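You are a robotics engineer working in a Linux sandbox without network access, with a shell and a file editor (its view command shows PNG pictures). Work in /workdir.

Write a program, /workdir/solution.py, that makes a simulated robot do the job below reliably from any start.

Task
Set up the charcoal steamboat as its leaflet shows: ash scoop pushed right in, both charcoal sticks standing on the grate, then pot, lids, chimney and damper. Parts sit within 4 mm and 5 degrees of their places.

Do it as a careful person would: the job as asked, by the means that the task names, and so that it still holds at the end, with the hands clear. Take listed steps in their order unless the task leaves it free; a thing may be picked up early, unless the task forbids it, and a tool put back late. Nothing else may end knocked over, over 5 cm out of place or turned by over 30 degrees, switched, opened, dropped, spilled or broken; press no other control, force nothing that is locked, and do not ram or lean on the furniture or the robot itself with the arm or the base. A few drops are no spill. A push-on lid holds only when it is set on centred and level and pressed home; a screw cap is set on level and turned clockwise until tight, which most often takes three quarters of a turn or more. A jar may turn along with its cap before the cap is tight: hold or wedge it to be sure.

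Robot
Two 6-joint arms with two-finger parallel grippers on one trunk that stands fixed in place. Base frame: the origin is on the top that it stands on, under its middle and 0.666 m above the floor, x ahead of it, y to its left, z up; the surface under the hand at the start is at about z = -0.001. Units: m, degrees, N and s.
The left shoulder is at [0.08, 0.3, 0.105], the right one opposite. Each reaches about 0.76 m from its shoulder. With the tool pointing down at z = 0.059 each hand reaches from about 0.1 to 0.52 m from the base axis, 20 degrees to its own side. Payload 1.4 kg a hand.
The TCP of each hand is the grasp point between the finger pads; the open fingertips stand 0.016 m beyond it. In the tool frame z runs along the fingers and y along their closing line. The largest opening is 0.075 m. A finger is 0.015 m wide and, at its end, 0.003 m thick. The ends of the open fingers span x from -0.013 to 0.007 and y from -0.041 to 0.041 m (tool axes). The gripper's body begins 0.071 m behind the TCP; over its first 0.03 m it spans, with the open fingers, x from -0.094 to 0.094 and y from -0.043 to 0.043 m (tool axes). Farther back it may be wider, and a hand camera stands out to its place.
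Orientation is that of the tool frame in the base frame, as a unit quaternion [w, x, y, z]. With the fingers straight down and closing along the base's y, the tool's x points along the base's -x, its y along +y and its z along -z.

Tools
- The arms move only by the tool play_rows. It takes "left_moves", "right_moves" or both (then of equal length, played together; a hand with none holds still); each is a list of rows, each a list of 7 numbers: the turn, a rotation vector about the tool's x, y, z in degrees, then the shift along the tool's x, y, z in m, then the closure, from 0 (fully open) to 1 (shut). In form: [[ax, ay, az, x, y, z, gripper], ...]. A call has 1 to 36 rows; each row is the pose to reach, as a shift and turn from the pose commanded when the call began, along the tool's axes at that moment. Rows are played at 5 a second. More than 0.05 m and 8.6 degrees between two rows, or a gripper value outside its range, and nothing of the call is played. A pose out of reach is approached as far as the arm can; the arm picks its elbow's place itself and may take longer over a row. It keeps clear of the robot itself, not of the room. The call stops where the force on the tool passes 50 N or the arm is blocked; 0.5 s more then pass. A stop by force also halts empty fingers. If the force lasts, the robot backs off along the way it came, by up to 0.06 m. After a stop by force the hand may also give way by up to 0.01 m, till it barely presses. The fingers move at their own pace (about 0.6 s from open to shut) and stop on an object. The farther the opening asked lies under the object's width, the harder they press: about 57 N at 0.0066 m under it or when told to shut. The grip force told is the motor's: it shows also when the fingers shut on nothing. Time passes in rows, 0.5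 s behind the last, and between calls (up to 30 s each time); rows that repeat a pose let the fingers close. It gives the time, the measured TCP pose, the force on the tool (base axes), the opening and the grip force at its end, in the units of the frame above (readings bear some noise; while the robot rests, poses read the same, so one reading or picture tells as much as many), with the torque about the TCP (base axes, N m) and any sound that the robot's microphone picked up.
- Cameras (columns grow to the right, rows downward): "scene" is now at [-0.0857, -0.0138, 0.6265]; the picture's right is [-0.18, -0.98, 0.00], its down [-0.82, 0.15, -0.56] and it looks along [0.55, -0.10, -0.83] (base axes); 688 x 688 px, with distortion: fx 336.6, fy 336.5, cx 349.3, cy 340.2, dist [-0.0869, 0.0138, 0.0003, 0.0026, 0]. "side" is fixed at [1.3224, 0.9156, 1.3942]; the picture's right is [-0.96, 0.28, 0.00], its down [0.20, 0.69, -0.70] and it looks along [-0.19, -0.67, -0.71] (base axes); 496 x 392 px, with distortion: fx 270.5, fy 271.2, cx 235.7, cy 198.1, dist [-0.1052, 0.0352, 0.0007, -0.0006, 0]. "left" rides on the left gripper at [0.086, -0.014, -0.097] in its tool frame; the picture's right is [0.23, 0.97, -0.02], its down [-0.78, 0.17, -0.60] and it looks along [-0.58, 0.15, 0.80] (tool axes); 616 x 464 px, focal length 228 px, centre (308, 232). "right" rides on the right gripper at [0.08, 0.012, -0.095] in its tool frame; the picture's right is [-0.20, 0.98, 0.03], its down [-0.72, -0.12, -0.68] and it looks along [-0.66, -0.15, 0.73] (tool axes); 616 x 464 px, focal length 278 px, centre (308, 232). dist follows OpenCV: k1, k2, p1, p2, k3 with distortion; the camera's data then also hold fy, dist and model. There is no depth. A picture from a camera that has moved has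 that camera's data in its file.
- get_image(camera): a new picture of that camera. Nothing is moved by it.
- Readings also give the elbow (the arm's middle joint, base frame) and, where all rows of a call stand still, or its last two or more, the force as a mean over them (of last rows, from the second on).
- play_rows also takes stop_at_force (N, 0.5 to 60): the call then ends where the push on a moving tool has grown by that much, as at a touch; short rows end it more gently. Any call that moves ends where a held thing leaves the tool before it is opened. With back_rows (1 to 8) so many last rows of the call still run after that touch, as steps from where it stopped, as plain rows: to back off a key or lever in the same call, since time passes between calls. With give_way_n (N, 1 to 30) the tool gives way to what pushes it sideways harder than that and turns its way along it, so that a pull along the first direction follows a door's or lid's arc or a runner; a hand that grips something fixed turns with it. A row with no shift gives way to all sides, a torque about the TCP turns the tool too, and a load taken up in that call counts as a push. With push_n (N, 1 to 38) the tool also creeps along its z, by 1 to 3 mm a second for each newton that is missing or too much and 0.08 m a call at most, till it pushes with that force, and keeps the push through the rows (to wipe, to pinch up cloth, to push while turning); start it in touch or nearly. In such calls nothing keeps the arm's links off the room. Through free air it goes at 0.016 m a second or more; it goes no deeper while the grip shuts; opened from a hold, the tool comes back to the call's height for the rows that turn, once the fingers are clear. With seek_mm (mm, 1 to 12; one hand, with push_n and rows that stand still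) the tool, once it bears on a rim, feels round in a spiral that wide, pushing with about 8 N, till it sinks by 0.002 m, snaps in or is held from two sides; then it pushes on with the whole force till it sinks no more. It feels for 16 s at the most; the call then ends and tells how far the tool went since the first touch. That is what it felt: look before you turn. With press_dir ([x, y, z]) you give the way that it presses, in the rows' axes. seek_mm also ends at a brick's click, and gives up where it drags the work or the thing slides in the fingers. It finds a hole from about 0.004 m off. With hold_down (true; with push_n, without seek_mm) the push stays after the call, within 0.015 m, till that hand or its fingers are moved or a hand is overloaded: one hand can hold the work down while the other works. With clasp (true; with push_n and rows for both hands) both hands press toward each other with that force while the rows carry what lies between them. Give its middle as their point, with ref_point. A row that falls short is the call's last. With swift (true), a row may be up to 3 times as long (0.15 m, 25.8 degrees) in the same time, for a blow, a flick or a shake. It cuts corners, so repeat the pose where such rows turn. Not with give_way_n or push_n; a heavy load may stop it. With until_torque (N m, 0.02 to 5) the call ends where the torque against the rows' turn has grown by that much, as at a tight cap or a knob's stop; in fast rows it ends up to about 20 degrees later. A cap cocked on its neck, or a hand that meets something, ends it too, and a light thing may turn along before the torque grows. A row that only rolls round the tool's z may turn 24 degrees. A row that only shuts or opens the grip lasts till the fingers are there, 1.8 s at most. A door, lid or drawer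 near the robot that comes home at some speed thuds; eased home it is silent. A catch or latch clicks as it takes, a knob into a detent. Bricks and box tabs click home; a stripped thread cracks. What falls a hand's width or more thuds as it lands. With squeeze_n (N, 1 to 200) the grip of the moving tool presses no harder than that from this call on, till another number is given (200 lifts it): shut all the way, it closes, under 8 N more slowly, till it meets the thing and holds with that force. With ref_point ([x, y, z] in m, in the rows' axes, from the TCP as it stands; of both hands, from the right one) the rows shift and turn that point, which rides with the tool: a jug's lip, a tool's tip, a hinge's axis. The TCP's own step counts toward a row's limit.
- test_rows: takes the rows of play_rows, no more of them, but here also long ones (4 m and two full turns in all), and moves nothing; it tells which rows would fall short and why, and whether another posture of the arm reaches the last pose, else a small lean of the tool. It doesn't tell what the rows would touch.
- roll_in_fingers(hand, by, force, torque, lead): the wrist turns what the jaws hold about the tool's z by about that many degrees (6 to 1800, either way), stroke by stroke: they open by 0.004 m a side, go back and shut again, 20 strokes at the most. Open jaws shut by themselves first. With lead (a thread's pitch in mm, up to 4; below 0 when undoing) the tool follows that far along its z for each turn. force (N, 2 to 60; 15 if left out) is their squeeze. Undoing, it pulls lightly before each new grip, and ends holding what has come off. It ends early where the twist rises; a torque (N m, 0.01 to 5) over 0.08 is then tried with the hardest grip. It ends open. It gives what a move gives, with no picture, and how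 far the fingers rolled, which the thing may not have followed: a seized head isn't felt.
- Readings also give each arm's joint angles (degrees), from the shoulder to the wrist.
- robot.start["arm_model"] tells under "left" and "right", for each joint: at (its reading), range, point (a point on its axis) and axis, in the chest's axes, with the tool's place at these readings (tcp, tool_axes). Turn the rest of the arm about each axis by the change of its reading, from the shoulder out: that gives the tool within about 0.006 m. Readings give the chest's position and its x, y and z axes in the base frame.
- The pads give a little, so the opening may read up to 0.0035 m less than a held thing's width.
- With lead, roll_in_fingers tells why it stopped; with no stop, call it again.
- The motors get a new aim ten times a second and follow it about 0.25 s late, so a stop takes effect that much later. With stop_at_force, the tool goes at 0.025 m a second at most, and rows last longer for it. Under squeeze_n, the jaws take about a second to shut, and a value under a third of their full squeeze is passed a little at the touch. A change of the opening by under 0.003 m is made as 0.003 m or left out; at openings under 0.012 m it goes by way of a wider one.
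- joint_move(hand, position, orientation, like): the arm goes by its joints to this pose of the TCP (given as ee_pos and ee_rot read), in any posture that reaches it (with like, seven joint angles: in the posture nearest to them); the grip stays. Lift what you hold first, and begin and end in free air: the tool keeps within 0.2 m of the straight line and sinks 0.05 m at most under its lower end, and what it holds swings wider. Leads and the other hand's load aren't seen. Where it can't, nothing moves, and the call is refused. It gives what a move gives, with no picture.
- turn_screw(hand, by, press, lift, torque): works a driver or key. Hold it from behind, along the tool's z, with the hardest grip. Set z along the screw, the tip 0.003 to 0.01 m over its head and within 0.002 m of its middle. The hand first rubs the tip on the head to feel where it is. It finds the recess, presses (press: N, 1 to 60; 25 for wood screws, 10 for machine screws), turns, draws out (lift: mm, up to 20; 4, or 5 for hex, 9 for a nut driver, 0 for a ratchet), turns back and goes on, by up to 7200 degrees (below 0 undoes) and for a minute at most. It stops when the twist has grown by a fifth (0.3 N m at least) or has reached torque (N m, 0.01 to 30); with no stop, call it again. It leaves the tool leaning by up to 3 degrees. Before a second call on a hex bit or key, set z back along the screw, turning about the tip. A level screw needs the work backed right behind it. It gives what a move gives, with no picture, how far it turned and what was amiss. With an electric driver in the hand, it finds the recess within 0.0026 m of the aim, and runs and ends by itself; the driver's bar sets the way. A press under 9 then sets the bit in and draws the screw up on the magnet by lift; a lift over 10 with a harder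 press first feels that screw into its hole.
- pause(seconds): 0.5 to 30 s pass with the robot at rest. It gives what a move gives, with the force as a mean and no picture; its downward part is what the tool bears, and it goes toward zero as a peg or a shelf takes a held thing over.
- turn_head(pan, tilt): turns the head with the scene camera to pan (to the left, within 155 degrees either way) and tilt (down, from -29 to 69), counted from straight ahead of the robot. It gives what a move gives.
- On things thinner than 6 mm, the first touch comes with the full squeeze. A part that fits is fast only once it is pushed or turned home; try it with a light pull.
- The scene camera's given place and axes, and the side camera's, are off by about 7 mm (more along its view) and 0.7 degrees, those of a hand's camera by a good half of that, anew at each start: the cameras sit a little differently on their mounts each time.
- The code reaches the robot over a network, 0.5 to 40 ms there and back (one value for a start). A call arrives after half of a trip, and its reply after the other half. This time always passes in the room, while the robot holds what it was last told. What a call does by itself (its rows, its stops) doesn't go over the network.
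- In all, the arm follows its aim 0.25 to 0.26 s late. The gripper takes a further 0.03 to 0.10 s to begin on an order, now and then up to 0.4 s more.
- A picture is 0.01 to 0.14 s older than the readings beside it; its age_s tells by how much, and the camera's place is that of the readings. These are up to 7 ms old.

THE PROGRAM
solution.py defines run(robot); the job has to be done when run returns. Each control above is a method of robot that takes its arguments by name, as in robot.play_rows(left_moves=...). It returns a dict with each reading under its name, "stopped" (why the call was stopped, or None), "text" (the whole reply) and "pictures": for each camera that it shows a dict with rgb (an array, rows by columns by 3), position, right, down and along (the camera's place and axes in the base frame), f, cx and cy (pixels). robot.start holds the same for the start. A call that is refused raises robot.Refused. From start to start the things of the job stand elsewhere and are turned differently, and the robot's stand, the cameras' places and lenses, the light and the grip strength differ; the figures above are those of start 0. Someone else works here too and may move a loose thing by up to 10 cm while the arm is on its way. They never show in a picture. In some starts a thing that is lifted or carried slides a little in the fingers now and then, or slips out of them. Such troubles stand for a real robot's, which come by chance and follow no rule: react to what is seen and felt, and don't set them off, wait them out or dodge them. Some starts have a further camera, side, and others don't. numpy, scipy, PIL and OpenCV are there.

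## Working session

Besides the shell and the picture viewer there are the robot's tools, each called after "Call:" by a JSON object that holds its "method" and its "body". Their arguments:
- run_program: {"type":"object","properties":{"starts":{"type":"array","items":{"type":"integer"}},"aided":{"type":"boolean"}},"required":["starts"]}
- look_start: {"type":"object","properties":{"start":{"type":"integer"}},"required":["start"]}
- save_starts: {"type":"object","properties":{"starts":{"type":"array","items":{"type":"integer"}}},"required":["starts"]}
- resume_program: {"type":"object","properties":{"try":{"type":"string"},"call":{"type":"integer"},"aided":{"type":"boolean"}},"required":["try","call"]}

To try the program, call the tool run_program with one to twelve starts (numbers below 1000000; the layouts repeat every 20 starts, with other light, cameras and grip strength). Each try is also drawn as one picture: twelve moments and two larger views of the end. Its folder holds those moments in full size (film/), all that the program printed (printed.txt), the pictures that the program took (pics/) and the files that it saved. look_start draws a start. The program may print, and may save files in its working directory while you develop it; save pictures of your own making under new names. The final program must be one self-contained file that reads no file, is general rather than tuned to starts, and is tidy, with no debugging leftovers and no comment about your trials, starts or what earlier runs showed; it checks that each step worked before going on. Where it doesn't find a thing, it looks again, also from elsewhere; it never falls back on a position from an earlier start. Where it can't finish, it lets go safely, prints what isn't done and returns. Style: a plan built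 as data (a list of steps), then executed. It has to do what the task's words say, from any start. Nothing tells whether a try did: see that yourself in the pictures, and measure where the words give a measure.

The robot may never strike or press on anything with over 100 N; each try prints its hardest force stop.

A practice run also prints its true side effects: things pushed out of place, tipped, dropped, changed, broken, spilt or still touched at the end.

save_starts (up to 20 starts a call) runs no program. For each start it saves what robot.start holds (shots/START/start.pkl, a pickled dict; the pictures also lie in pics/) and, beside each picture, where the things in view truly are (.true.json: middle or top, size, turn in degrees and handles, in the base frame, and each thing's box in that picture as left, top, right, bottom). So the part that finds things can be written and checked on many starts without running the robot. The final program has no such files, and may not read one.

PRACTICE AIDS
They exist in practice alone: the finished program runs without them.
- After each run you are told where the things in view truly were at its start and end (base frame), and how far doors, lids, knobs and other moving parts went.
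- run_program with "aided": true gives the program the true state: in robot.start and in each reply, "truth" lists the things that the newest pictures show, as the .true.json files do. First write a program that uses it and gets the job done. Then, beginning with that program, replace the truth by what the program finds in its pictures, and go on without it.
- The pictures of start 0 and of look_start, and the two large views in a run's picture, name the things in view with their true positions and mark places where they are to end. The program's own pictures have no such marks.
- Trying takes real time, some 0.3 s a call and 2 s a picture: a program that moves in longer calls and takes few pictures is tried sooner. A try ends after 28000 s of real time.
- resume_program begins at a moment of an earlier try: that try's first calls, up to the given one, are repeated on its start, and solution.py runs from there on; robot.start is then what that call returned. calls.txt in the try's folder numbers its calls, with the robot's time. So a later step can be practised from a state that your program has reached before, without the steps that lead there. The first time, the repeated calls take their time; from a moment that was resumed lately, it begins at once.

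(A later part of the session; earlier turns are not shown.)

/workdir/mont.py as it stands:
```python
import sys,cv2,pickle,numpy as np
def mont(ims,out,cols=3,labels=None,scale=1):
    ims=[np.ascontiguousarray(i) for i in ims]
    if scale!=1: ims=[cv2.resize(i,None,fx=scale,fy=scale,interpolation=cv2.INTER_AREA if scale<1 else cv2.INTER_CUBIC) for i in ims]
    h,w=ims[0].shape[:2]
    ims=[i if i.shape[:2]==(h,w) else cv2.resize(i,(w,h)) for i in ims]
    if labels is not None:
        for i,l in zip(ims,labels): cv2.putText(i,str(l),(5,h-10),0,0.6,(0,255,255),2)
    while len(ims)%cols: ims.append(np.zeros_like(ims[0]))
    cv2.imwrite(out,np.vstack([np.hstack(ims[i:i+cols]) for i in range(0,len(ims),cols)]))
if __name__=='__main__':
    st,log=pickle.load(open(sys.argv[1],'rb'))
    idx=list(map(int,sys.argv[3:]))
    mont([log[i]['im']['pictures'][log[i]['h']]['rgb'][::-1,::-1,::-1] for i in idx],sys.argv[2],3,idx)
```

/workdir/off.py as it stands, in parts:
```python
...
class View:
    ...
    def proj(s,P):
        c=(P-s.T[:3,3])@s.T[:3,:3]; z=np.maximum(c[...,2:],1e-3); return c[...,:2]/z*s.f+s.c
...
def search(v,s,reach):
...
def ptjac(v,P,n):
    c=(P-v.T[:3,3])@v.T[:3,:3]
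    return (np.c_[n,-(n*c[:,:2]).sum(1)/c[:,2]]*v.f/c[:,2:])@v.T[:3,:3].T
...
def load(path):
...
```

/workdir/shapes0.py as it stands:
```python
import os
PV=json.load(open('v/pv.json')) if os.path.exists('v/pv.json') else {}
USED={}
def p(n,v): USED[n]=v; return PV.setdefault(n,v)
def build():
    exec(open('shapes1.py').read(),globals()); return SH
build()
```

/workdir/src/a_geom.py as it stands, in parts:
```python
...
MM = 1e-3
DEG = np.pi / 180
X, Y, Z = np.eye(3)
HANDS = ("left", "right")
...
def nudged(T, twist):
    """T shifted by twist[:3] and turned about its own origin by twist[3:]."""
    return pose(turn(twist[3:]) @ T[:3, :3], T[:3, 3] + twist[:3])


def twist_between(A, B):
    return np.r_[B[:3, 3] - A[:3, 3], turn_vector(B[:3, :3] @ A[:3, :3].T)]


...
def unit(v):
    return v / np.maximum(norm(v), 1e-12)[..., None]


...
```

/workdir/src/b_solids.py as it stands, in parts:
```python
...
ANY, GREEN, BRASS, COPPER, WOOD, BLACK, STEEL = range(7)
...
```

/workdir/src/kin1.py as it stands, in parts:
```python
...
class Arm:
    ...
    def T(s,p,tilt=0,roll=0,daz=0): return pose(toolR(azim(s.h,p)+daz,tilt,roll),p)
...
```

```bash
cd /workdir; grep -v "^left\|^chest\|^head" runs/005_start0/out.txt; python3 - <<'E'
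from mont import *
st,log=pickle.load(open('runs/005_start0/log.pkl','rb'))
g=lambda i:np.uint8(255*(log[i]['im']['pictures'][log[i]['h']]['rgb'][::-1,::-1,::-1]/255)**.55)[:320]
mont([g(i) for i in (0,2,4,5)],'v/a.png',2,scale=1.5)
E
```

```text
(0, 0.075, 0.1)
(0.3, 0.053, 0.0)
(0.6, 0.03, 0.1)
(0.85, 0.011, 0.1)
(1, 0.0, 43.5)
(0, 0.075, 0.1)
(0.3, 0.053, 0.1)
(0.6, 0.03, 0.1)
(0.85, 0.011, 0.1)
(1, 0.0, 44.3)
([0.387, -0.189, 0.047], [0.3861, -0.1885, 0.049], [-0.7, -0.4, 2.2], None)
([0.387, -0.189, 0.044], [0.3855, -0.1883, 0.0462], [1.2, 0.3, 1.4], None)
([0.387, -0.189, 0.041], [0.386, -0.189, 0.0417], [-0.4, 0.4, 0.8], None)
([0.387, -0.189, 0.038], [0.3863, -0.1887, 0.0387], [0.8, -0.2, 1.4], None)
([0.387, -0.189, 0.035], [0.3864, -0.1886, 0.036], [-2.3, -0.2, 2.1], None)
([0.387, -0.189, 0.032], [0.3869, -0.1887, 0.0333], [-0.5, -0.1, 0.9], None)
([0.387, -0.189, 0.029], [0.3861, -0.1886, 0.0301], [0.0, 0.6, 1.6], None)
([0.387, -0.189, 0.026], [0.3854, -0.1893, 0.0277], [0.5, 0.8, 1.7], None)
([0.387, -0.189, 0.023], [0.3851, -0.1895, 0.0263], [0.8, 1.3, 6.5], None)
([0.387, -0.189, 0.02], [0.3849, -0.189, 0.0256], [2.1, 0.4, 12.4], None)
([0.387, -0.189, 0.017], [0.3847, -0.1892, 0.0249], [3.1, 1.7, 20.6], None)
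([0.387, -0.189, 0.014], [0.3827, -0.1896, 0.0233], [1.9, -0.6, 24.8], None)
([0.387, -0.189, 0.06], [0.3841, -0.1896, 0.059], [-1.5, 0.0, -2.2], None)
([0.388, -0.189, 0.06], [0.3862, -0.1895, 0.0607], [-2.6, -0.2, -0.4], None)
([0.389, -0.189, 0.06], [0.3877, -0.1888, 0.0611], [-4.2, -0.7, -1.6], None)
([0.39, -0.189, 0.06], [0.3893, -0.1884, 0.0611], [-4.1, -1.5, -1.6], None)
([0.391, -0.189, 0.06], [0.3905, -0.189, 0.0606], [-5.2, -1.9, -1.1], None)
([0.39, -0.189, 0.06], [0.3906, -0.1886, 0.0608], [0.3, 0.3, 1.6], None)
([0.389, -0.189, 0.06], [0.389, -0.1891, 0.0601], [4.0, 0.8, 0.3], None)
([0.388, -0.189, 0.06], [0.3871, -0.189, 0.0595], [4.3, 0.7, 0.0], None)
([0.387, -0.189, 0.06], [0.3857, -0.1893, 0.0598], [5.1, 1.2, 0.9], None)
([0.387, -0.188, 0.06], [0.3854, -0.1885, 0.0593], [0.9, -0.4, -0.6], None)
([0.387, -0.187, 0.06], [0.3853, -0.1871, 0.0592], [3.4, -0.1, 1.1], None)
([0.387, -0.186, 0.06], [0.3852, -0.1868, 0.0591], [2.9, 0.5, 1.2], None)
([0.387, -0.185, 0.06], [0.3852, -0.1868, 0.0591], [3.5, 0.7, 0.5], None)
([0.387, -0.186, 0.06], [0.3854, -0.1875, 0.059], [-0.3, -1.0, -0.7], None)
([0.387, -0.187, 0.06], [0.3852, -0.1882, 0.0585], [3.2, 1.0, 0.1], None)
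([0.387, -0.188, 0.06], [0.3844, -0.1885, 0.0579], [4.8, 0.7, 0.3], None)
([0.387, -0.189, 0.06], [0.3848, -0.1894, 0.0579], [0.9, 0.6, -0.8], None)
clock: 51.0
right_ee_pos: [0.3853, -0.1897, 0.027]
right_ee_rot: [0.044, -0.163, 0.986, 0.007]
right_ft_force: [-3.9, -1.0, 0.7]
right_moment: [-0.04, -0.03, 0.0]
right_opening: 0.0
right_gripper_force: 43.3
right_joint angles: [18.8, 23.6, 0.0, 97.9, 53.4, 90.0, 0.0]
right_elbow: [0.1791, -0.2601, 0.347]
right joints allow a turn about the tool's z of: [120.0, -120.0]
stopped in row 11 (right hand): the force on the tool changed by as much as was asked; the commanded pose now lies on the row's line, as far along as the tool got
([0.3853, -0.1897, 0.027], [0.3853, -0.1897, 0.027], [-3.9, -1.0, 0.7], "stopped in row 11 (right hand): the force on the tool changed by as much as was asked; the commanded pose now lies on the row's line, as far along as the tool got")
([0.3853, -0.1897, 0.027], [0.3853, -0.1897, 0.027], [-3.2, -0.3, 0.7], None)
([0.3853, -0.1897, 0.057], [0.3852, -0.1906, 0.0543], [-0.3, -0.3, -1.2], None)
```

View /workdir/v/a.png

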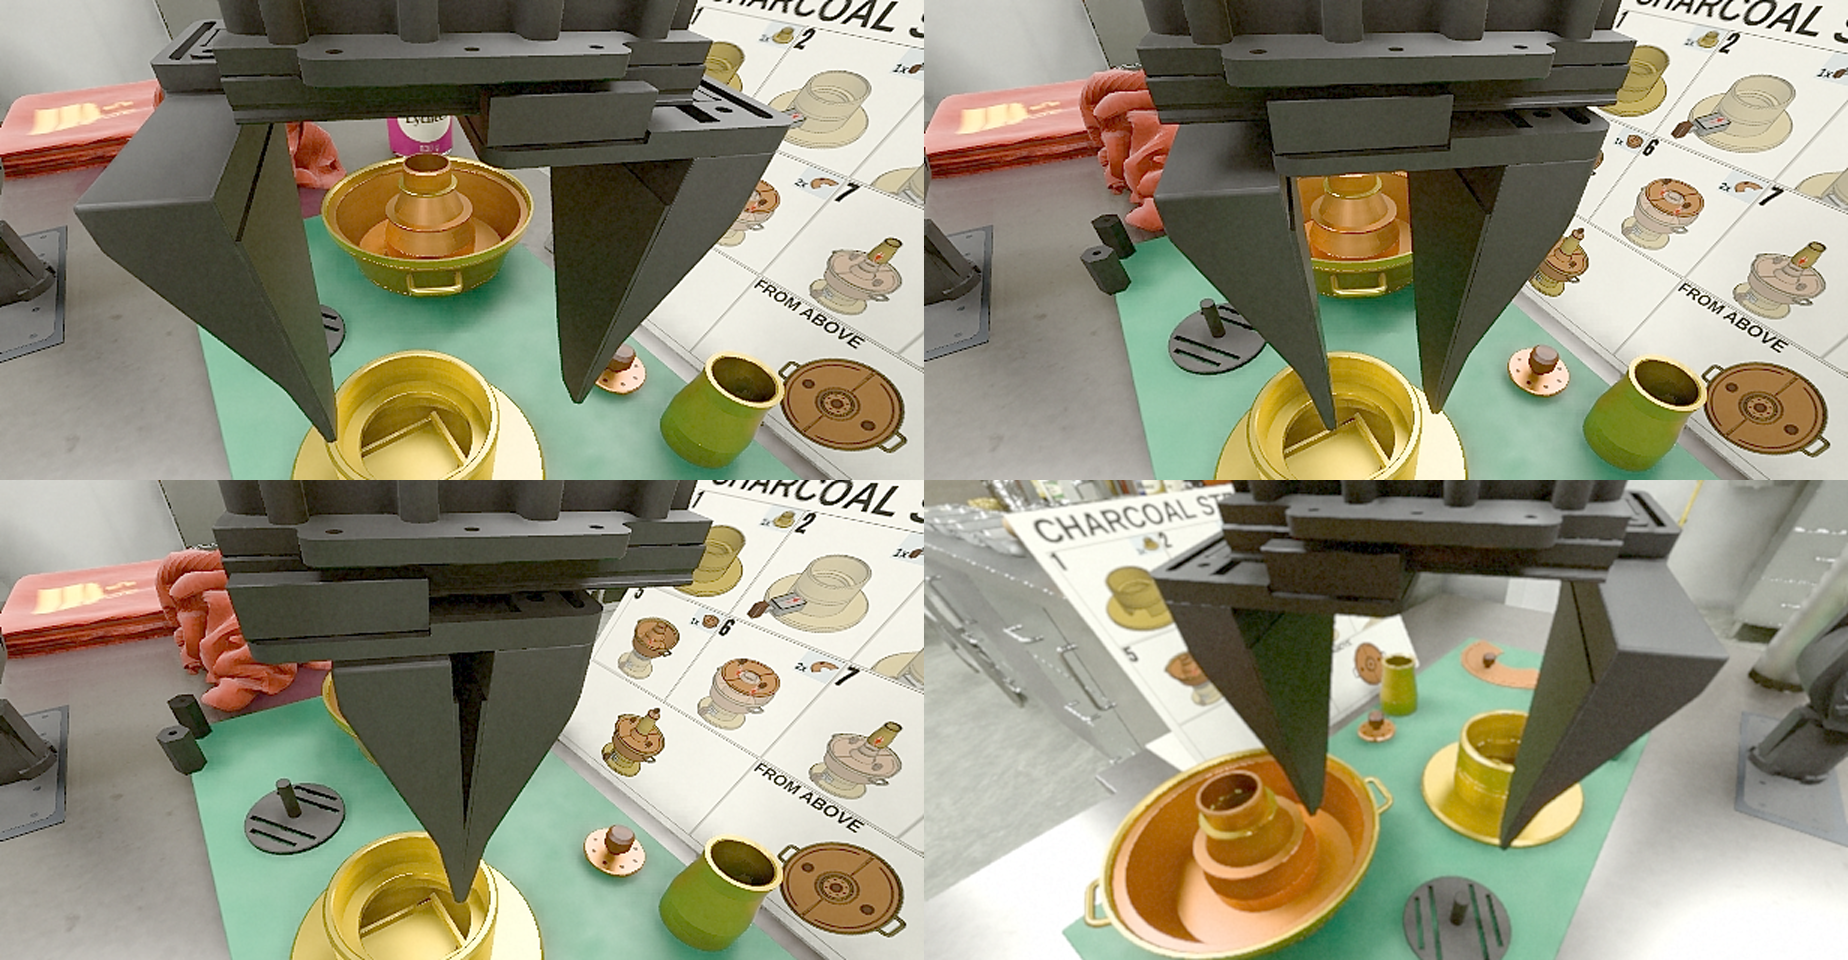

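```bash
cd /workdir; cat > t6.py <<'E'
from off import *
st,log=pickle.load(open('runs/005_start0/log.pkl','rb')); vs=[View(l,st) for l in log]; v=vs[0]
def tri(obs):
    A=0;b=0
    for (x,y),o,s in obs:
        uv=np.array([615,463])-((np.array([x,y])+.5)/1.5-.5); d=v.X[:3,:3]@unit(np.r_[(uv-v.c)/v.f,1])*[1,s,1]; c=v.X[:3,3]*1000*[1,s,1]-[0,o/2,0]; P=np.eye(3)-np.outer(d,d); A=A+P; b=b+P@c
    return np.linalg.solve(A,b)
pts=dict(K=tri([((92,241),75,1),((243,228),30,1),((331,221),0,1),((757,190),75,-1),((664,200),30,-1),((580,208),0,-1)]),
K2=tri([((286,386),75,1),((375,377),30,1),((622,350),75,-1),((544,358),30,-1),((489,368),0,-1)]),
To=tri([((326,440),75,1),((583,402),75,-1)]),Ti=tri([((334,441),75,1),((575,402),75,-1)]),
F1=tri([((333,398),75,1),((562,362),75,-1),((498,372),30,-1)]),F2=tri([((295,185),75,1),((550,167),75,-1),((484,170),30,-1)]),
A=tri([((75,207),75,1),((231,197),30,1)]),B=tri([((213,200),75,1),((352,192),30,1)]),A2=tri([((787,125),75,-1),((685,120),30,-1),((602,123),0,-1)]),
S=tri([((497,168),75,-1),((353,175),30,-1),((258,182),0,-1)]),Rl=tri([((218,50),0,1),((706,42),0,-1)]),Rl2=tri([((235,122),0,1),((695,105),0,-1)]))
for k,x in pts.items(): print(k,x)
P=np.array([pts[k] for k in ('A','K','K2','To','Ti','F1','F2')])*MM
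cams=[]
for s in range(20):
    d=pickle.load(open(f'shots/{s}/start.pkl','rb'))
    for h in HANDS: cams.append([View(dict(h=h,im=d,r=d,cmd=None),d)]+([w for w in vs if w.h==h and w.r[h+'_opening']>.02] if s==0 else []))
for s in (0,10,11):
    st,log=pickle.load(open(f'runs/004_start{s}/log.pkl','rb'))
    for k,h in enumerate(HANDS): cams[2*s+k]+=[View(l,st) for l in log[:44:5] if l['h']==h]
for c in cams:
    for w in c: w.T=c[0].X.copy(); w.img=cv2.GaussianBlur(w.rgb.astype(np.float32),(0,0),.6)
segs=[(1,2,30,1),(2,3,10,1),(3,4,2,0),(4,5,7,-1),(5,6,24,-1)]
Wt=[];out=[]
for i,j,n,o in segs:
    for t in (np.arange(n)+.5)/n: w=np.zeros(len(P)); w[i]=1-t; w[j]=t; w2=np.zeros(len(P)); w2[i]=-1;w2[j]=1; Wt.append((w,w2)); out.append([0,o,1-abs(o)])
W0=np.array([a for a,_ in Wt]); W1=np.array([a for _,a in Wt]); out=np.array(out); P0=P.copy()
def samp(w,sg):
    m=np.array([1,sg,1]); Q=(W0@P+[0,w.r[w.h+'_opening']/2,0])*m; uv=w.proj(Q); n=unit(w.proj(Q+W1@P*m*.01)-uv)[:,::-1]*[1,-1]; n*=np.sign(((w.proj(Q+out*m*1e-4)-uv)*n).sum(1))[:,None]
    return dict(P=Q,uv=uv,n=n,mi=np.full(len(n),BLACK),mo=np.zeros(len(n),int))
for reach in (22,14,9,6,4,3,2,2):
    N=P.size+6*len(cams); Js=[];ds=[];ws=[];ci=[]
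    for k,c in enumerate(cams):
        for w in c:
            for sg in (1,-1):
                s=samp(w,sg); d,wt=search(w,s,reach); g=ptjac(w,s['P'],s['n']); Jm=np.zeros((len(d),N))
                if w.r[w.h+'_opening']<.06: wt=wt*(out[:,1]>=0)
                Jm[:,:P.size]=(W0[:,:,None]*(g*[1,sg,1])[:,None]).reshape(len(d),-1); Jm[:,P.size+6*k:P.size+6*k+6]=-np.c_[g,np.cross(s['P']-w.T[:3,3],g)]
                Js.append(Jm);ds.append(d);ws.append(wt);ci+=[k]*len(d)
    Jm=np.vstack(Js);d=np.concatenate(ds);wt=np.concatenate(ws);x=np.zeros(N)
    pr=np.r_[np.full(P.size,1/(.001 if reach<7 else .00002)**2),np.tile(3/np.array([.003]*3+[.005]*3)**2,len(cams))]; pm=np.r_[np.zeros(P.size),np.concatenate([twist_between(c[0].T,c[0].X) for c in cams])]
    for it in range(8):
        ww=wt/(1+((d-Jm@x)/(reach*max(.3,.7**it)))**2)**2; x=np.linalg.solve(Jm.T@(Jm*ww[:,None])+np.diag(pr),Jm.T@(ww*d)+pr*pm)
    P+=x[:P.size].reshape(-1,3)
    for k,c in enumerate(cams):
        for w in c: w.T=nudged(w.T,x[P.size+6*k:P.size+6*k+6])
print(P*1000); E=np.array([twist_between(c[0].X,c[0].T) for c in cams])*np.r_[[1000]*3,[1/DEG]*3]; print(E.mean(0),E.std(0),abs(E).max(0)); print(E[[0,1,20,21,22,23]])
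ci=np.array(ci); print(np.array([np.mean((abs(d-Jm@x)<.7)[ci==k]) for k in range(40)]))
E
python3 t6.py
```

```text
K [ 20.91  17.75 -61.02]
K2 [ 23.68   2.32 -26.72]
To [ 32.37 -10.23 -20.42]
Ti [ 31.81 -11.55 -19.38]
F1 [ 19.57  -7.99 -18.27]
F2 [-12.8   -6.13 -51.95]
A [  9.56  19.55 -60.56]
B [  7.91   0.51 -59.36]
A2 [  9.41  28.02 -68.67]
S [ 13.38 -29.07 -64.54]
Rl [ 34.34  22.88 -85.35]
Rl2 [ 36.19  22.97 -80.3 ]
[[  9.56  19.55 -60.56]
 [ 24.68  10.37 -64.83]
 [ 24.77  -3.32 -32.52]
 [ 24.74  -7.05 -12.05]
 [ 24.06  -8.91 -11.65]
 [ 14.77  -9.32 -13.75]
 [-16.56  -7.39 -48.48]]
[ 0.17 -0.19 -0.17 -0.03  0.    0.03] [2.97 3.85 2.2  0.14 0.08 0.08] [8.01 8.11 5.42 0.32 0.23 0.25]
[[-2.51  2.73  0.46  0.06  0.23  0.08]
 [-1.55  1.24 -1.26 -0.16  0.01  0.03]
 [-2.93  4.09  1.65 -0.17 -0.06 -0.05]
 [-0.62 -4.33  0.87 -0.22  0.16  0.25]
 [-2.56  2.76  1.56 -0.3  -0.03  0.23]
 [-1.44 -2.74  1.25 -0.32 -0.2   0.14]]
[0.76 0.74 0.93 0.82 0.92 0.92 0.92 0.82 0.93 0.9  0.93 0.96 0.92 0.75 0.82 0.88 0.94 0.95 0.93 0.95 0.93 0.46 0.89 0.93 0.99 0.82 0.96 0.88 0.94 0.96 0.95 0.44 0.86 0.69 0.96 0.65 0.97 0.83 0.92
 0.61]
```

```bash
cd /workdir && ls -la . src runs && cat src/a_geom.py src/b_solids.py
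```

```text
.:
total 104
drwxr-xr-x  8 agent agent 4096 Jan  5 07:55 .
drwxr-xr-x 22 root  root  4096 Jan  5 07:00 ..
-rw-r--r--  1 agent agent 6023 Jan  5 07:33 ba.py
-rw-r--r--  1 agent agent  216 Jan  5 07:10 crop.py
-rw-r--r--  1 agent agent 2909 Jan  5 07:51 kfit.py
-rw-r--r--  1 agent agent  320 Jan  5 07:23 mock.py
-rw-r--r--  1 agent agent  834 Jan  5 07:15 mont.py
-rw-r--r--  1 agent agent 7595 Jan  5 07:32 off.py
drwxr-xr-x  2 agent agent 4096 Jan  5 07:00 pics
drwxr-xr-x 11 agent agent 4096 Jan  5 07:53 runs
-rw-r--r--  1 agent agent  216 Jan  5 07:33 shapes0.py
-rw-r--r--  1 agent agent 3198 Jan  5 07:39 shapes1.py
drwxr-xr-x 22 agent agent 4096 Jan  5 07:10 shots
-rw-r--r--  1 agent agent 4670 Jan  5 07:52 solution.py
drwxr-xr-x  2 agent agent 4096 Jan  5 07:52 src
drwxr-xr-x  3 agent agent 4096 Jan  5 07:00 start0
-rw-r--r--  1 agent agent  468 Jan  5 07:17 t1.py
-rw-r--r--  1 agent agent  513 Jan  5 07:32 t2.py
-rw-r--r--  1 agent agent  333 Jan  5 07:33 t3.py
-rw-r--r--  1 agent agent  352 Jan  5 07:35 t4.py
-rw-r--r--  1 agent agent  412 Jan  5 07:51 t5.py
-rw-r--r--  1 agent agent 3741 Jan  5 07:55 t6.py
drwxr-xr-x  2 agent agent 4096 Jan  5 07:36 v

runs:
total 44
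drwxr-xr-x 11 agent agent 4096 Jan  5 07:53 .
drwxr-xr-x  8 agent agent 4096 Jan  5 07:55 ..
drwxr-xr-x  4 agent agent 4096 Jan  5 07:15 002_start0
drwxr-xr-x  4 agent agent 4096 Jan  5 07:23 003_start0
drwxr-xr-x  4 agent agent 4096 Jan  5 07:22 003_start10
drwxr-xr-x  4 agent agent 4096 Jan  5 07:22 003_start11
drwxr-xr-x  4 agent agent 4096 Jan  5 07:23 003_start13
drwxr-xr-x  4 agent agent 4096 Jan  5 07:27 004_start0
drwxr-xr-x  4 agent agent 4096 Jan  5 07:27 004_start10
drwxr-xr-x  4 agent agent 4096 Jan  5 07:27 004_start11
drwxr-xr-x  4 agent agent 4096 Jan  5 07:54 005_start0

src:
total 40
drwxr-xr-x 2 agent agent 4096 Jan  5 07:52 .
drwxr-xr-x 8 agent agent 4096 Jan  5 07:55 ..
-rw-r--r-- 1 agent agent 2024 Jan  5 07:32 a_geom.py
-rw-r--r-- 1 agent agent 6551 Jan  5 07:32 b_solids.py
-rw-r--r-- 1 agent agent 1815 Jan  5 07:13 e1.py
-rw-r--r-- 1 agent agent 3129 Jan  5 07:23 e2.py
-rw-r--r-- 1 agent agent 1414 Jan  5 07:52 e3.py
-rw-r--r-- 1 agent agent 3075 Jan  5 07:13 kin0.py
-rw-r--r-- 1 agent agent 3256 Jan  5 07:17 kin1.py
import itertools

import cv2
import numpy as np
from scipy.spatial import ConvexHull
from scipy.spatial.transform import Rotation

MM = 1e-3
DEG = np.pi / 180
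X, Y, Z = np.eye(3)
HANDS = ("left", "right")


# ---------------------------------------------------------------- poses

def turn(vector):
    return cv2.Rodrigues(np.asarray(vector, float))[0]


def turn_vector(R):
    return Rotation.from_matrix(R).as_rotvec()


def pose(R=np.eye(3), p=(0, 0, 0)):
    T = np.eye(4)
    T[:3, :3], T[:3, 3] = R, p
    return T


def flat_pose(p, yaw=0.0):
    return pose(turn(Z * yaw), p)


def inverse(T):
    return pose(T[:3, :3].T, -T[:3, :3].T @ T[:3, 3])


def shifted(T, by):
    return pose(T[:3, :3], T[:3, 3] + by)


def nudged(T, twist):
    """T shifted by twist[:3] and turned about its own origin by twist[3:]."""
    return pose(turn(twist[3:]) @ T[:3, :3], T[:3, 3] + twist[:3])


def twist_between(A, B):
    return np.r_[B[:3, 3] - A[:3, 3], turn_vector(B[:3, :3] @ A[:3, :3].T)]


def carry_twist(arm):
    """Matrix that restates a twist about a point as one about that point + arm."""
    M = np.eye(6)
    M[:3, 3:] = [[0, arm[2], -arm[1]], [-arm[2], 0, arm[0]], [arm[1], -arm[0], 0]]
    return M


def apply(T, points):
    return np.asarray(points) @ T[:3, :3].T + T[:3, 3]


def norm(v):
    return np.linalg.norm(v, axis=-1)


def unit(v):
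    return v / np.maximum(norm(v), 1e-12)[..., None]


def wrap(angle, period=2 * np.pi):
    return (angle + period / 2) % period - period / 2


def heading(v):
    return np.arctan2(v[1], v[0])


def yaw_of(T):
    return np.arctan2(T[1, 0] - T[0, 1], T[0, 0] + T[1, 1])


def tilt_of(T):
    return np.arccos(np.clip(T[2, 2], -1, 1))


def circle(radius, z, count, at=(0, 0), span=(0, 360)):
    a = (span[0] + (np.arange(count) + 0.5) / count * (span[1] - span[0])) * DEG
    return np.c_[at[0] + radius * np.cos(a), at[1] + radius * np.sin(a), np.full(count, z)]


def corners(xs, ys, zs):
    return np.array(list(itertools.product(xs, ys, zs)), float)


# ---------------------------------------------------------------- solids

ANY, GREEN, BRASS, COPPER, WOOD, BLACK, STEEL = range(7)


class Lathe:
    """Solid of revolution. The profile lists (r, z, material of the next stretch) in mm,
    anticlockwise. With `cut`, only the side y < -cut is kept."""

    def __init__(self, profile, at=(0, 0), cut=None):
        profile = np.array(profile, float)
        self.a = profile[:, :2] * MM
        self.b = np.roll(self.a, -1, 0)
        self.material = profile[:, 2].astype(int)
        self.normal = unit((self.b - self.a)[:, ::-1] * [1, -1])
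        self.offset = (self.normal * self.a).sum(1)
        self.at = np.r_[at, 0] * MM
        self.cut = None if cut is None else cut * MM

    def cast(self, eye, rays):
        """Distance along each ray to the surface, and the material met."""
        o = eye - self.at
        (nr, nz), run = self.normal.T, self.b - self.a
        dx, dy, dz = rays.T[:, :, None]
        u, v = self.offset - nz * o[2], -nz * dz
        qa = nr ** 2 * (dx * dx + dy * dy) - v * v
        qb = nr ** 2 * (o[0] * dx + o[1] * dy) - u * v
        disc = qb * qb - qa * (nr ** 2 * (o[0] ** 2 + o[1] ** 2) - u * u)
        root = np.sqrt(np.maximum(disc, 0)) * (nr != 0)
        t = (np.array([root, -root]) - qb) / np.where(np.abs(qa) < 1e-14, 1e-14, qa)
        y = o[1] + t * dy
        r, z = np.hypot(o[0] + t * dx, y) - self.a[:, 0], o[2] + t * dz - self.a[:, 1]
        along = (r * run[:, 0] + z * run[:, 1]) / (run ** 2).sum(1)
        hit = (t > 0) & (along >= 0) & (along <= 1) & (np.abs(r * nr + z * nz) < 1e-6)
        if self.cut is not None:
            hit &= y < -self.cut
        t = np.where(hit, t, np.inf).min(0)
        return t.min(1), self.material[t.argmin(1)]

    def edges(self, eye, step):
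        """Rows of point, tangent, outward direction and material along the outlines
        and the changes of material that an eye may see."""
        o = eye - self.at
        before = np.roll(np.arange(len(self.a)), 1)
        counts = np.where(self.a[:, 0] > 0, np.maximum(2 * np.pi * self.a[:, 0] / step, 12), 0).astype(int)
        i = np.repeat(np.arange(len(counts)), counts)
        angle = np.concatenate([np.linspace(0, 2 * np.pi, n, endpoint=False) for n in counts])
        out = np.c_[np.cos(angle), np.sin(angle), 0 * angle]
        local = np.c_[out @ o, np.full(len(i), o[2])]
        n0, n1 = self.normal[before[i]], self.normal[i]
        m0, m1 = self.material[before[i]], self.material[i]
        front0, front1 = ((n * (local - self.a[i])).sum(1) > 0 for n in (n0, n1))
        outline = (front0 != front1) & (n0[:, 0] * n1[:, 1] > n0[:, 1] * n1[:, 0])
        side = np.where(outline[:, None], n0 + n1, self.b[i] - self.a[i])
        rows = [np.c_[out * self.a[i, :1] + Z * self.a[i, 1:], np.cross(Z, out),
                      out * side[:, :1] + Z * side[:, 1:], np.where(front0, m0, m1)
                      ][outline | (front0 & front1 & (m0 != m1))]]
        for a, b, (nr, nz), offset, material in zip(self.a, self.b, self.normal, self.offset, self.material):
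            count = int(np.hypot(*(b - a)) / step + 0.5)
            reach, needed = nr * np.hypot(o[0], o[1]), offset - nz * o[2]
            if count and a[0] + b[0] > 0 and abs(needed) < abs(reach):
                rz = a + (b - a) * (np.arange(count)[:, None] + 0.5) / count
                for angle in heading(o) + np.arccos(needed / reach) * np.array([1, -1]):
                    frame = np.array([[np.cos(angle), np.sin(angle), 0], Z])
                    rest = np.r_[(b - a) @ frame, np.array([nr, nz]) @ frame, material]
                    rows.append(np.c_[rz @ frame, np.tile(rest, (count, 1))])
        rows = np.vstack(rows)
        if self.cut is not None:
            radii = np.arange(self.a[:, 0].min() + step / 2, self.a[:, 0].max() - step / 4, step)
            z = self.a[:, 1].min() if o[1] > -self.cut else self.a[:, 1].max()
            rest = np.tile(np.r_[-self.cut, z, X, Y, self.material[0]], (2 * len(radii), 1))
            rows = np.vstack([rows[rows[:, 1] < -self.cut], np.c_[np.r_[radii, -radii], rest]])
        rows[:, :3] += self.at
        return rows


class Hull:
    """Convex solid round the given points (mm)."""

    def __init__(self, points, material):
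        self.points, self.material = np.array(points, float) * MM, material
        hull = ConvexHull(self.points)
        self.planes = np.unique(hull.equations.round(7), axis=0)
        ends, sides = [], []
        for face, others in enumerate(hull.neighbors):
            for k, other in enumerate(others):
                if face < other and hull.equations[face, :3] @ hull.equations[other, :3] < 0.99999:
                    ends.append(self.points[np.delete(hull.simplices[face], k)])
                    sides.append(hull.equations[[face, other]])
        self.ends, self.sides = np.array(ends), np.array(sides)

    def cast(self, eye, rays):
        slope = rays @ self.planes[:, :3].T
        t = -(self.planes @ np.r_[eye, 1]) / np.where(slope == 0, 1e-12, slope)
        enter, leave = np.where(slope < 0, t, 0).max(1), np.where(slope < 0, np.inf, t).min(1)
        return np.where((enter < leave) & (enter > 0), enter, np.inf), np.full(len(rays), self.material)

    def edges(self, eye, step):
        front = self.sides @ np.r_[eye, 1] > 0
        outline = front[:, 0] != front[:, 1]
        return along_lines(self.ends[outline], self.sides[outline, :, :3].sum(1), self.material, step)


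class Marks:
    """Straight creases (pairs of points, mm) that show on a surface but hide nothing."""

    def __init__(self, lines):
        self.ends = np.array(lines, float) * MM

    def cast(self, eye, rays):
        return np.full(len(rays), np.inf), np.full(len(rays), ANY)

    def edges(self, eye, step):
        return along_lines(self.ends, np.zeros((len(self.ends), 3)), ANY, step)


def along_lines(ends, outward, material, step):
    run = ends[:, 1] - ends[:, 0]
    counts = (norm(run) / step + 0.5).astype(int)
    i = np.repeat(np.arange(len(counts)), counts)
    part = (np.arange(len(i)) - (np.cumsum(counts) - counts)[i] + 0.5) / counts[i]
    return np.c_[ends[i, 0] + run[i] * part[:, None], run[i], outward[i], np.full(len(i), material)]


def rod(a, b, radius, material):
    axis = unit(np.subtract(b, a, dtype=float))
    across = unit(np.cross(axis, Z if abs(axis[2]) < 0.9 else X))
    ring = circle(radius, 0, 8) @ np.array([across, np.cross(axis, across), axis])
    return Hull(np.vstack([ring + a, ring + b]), material)
```

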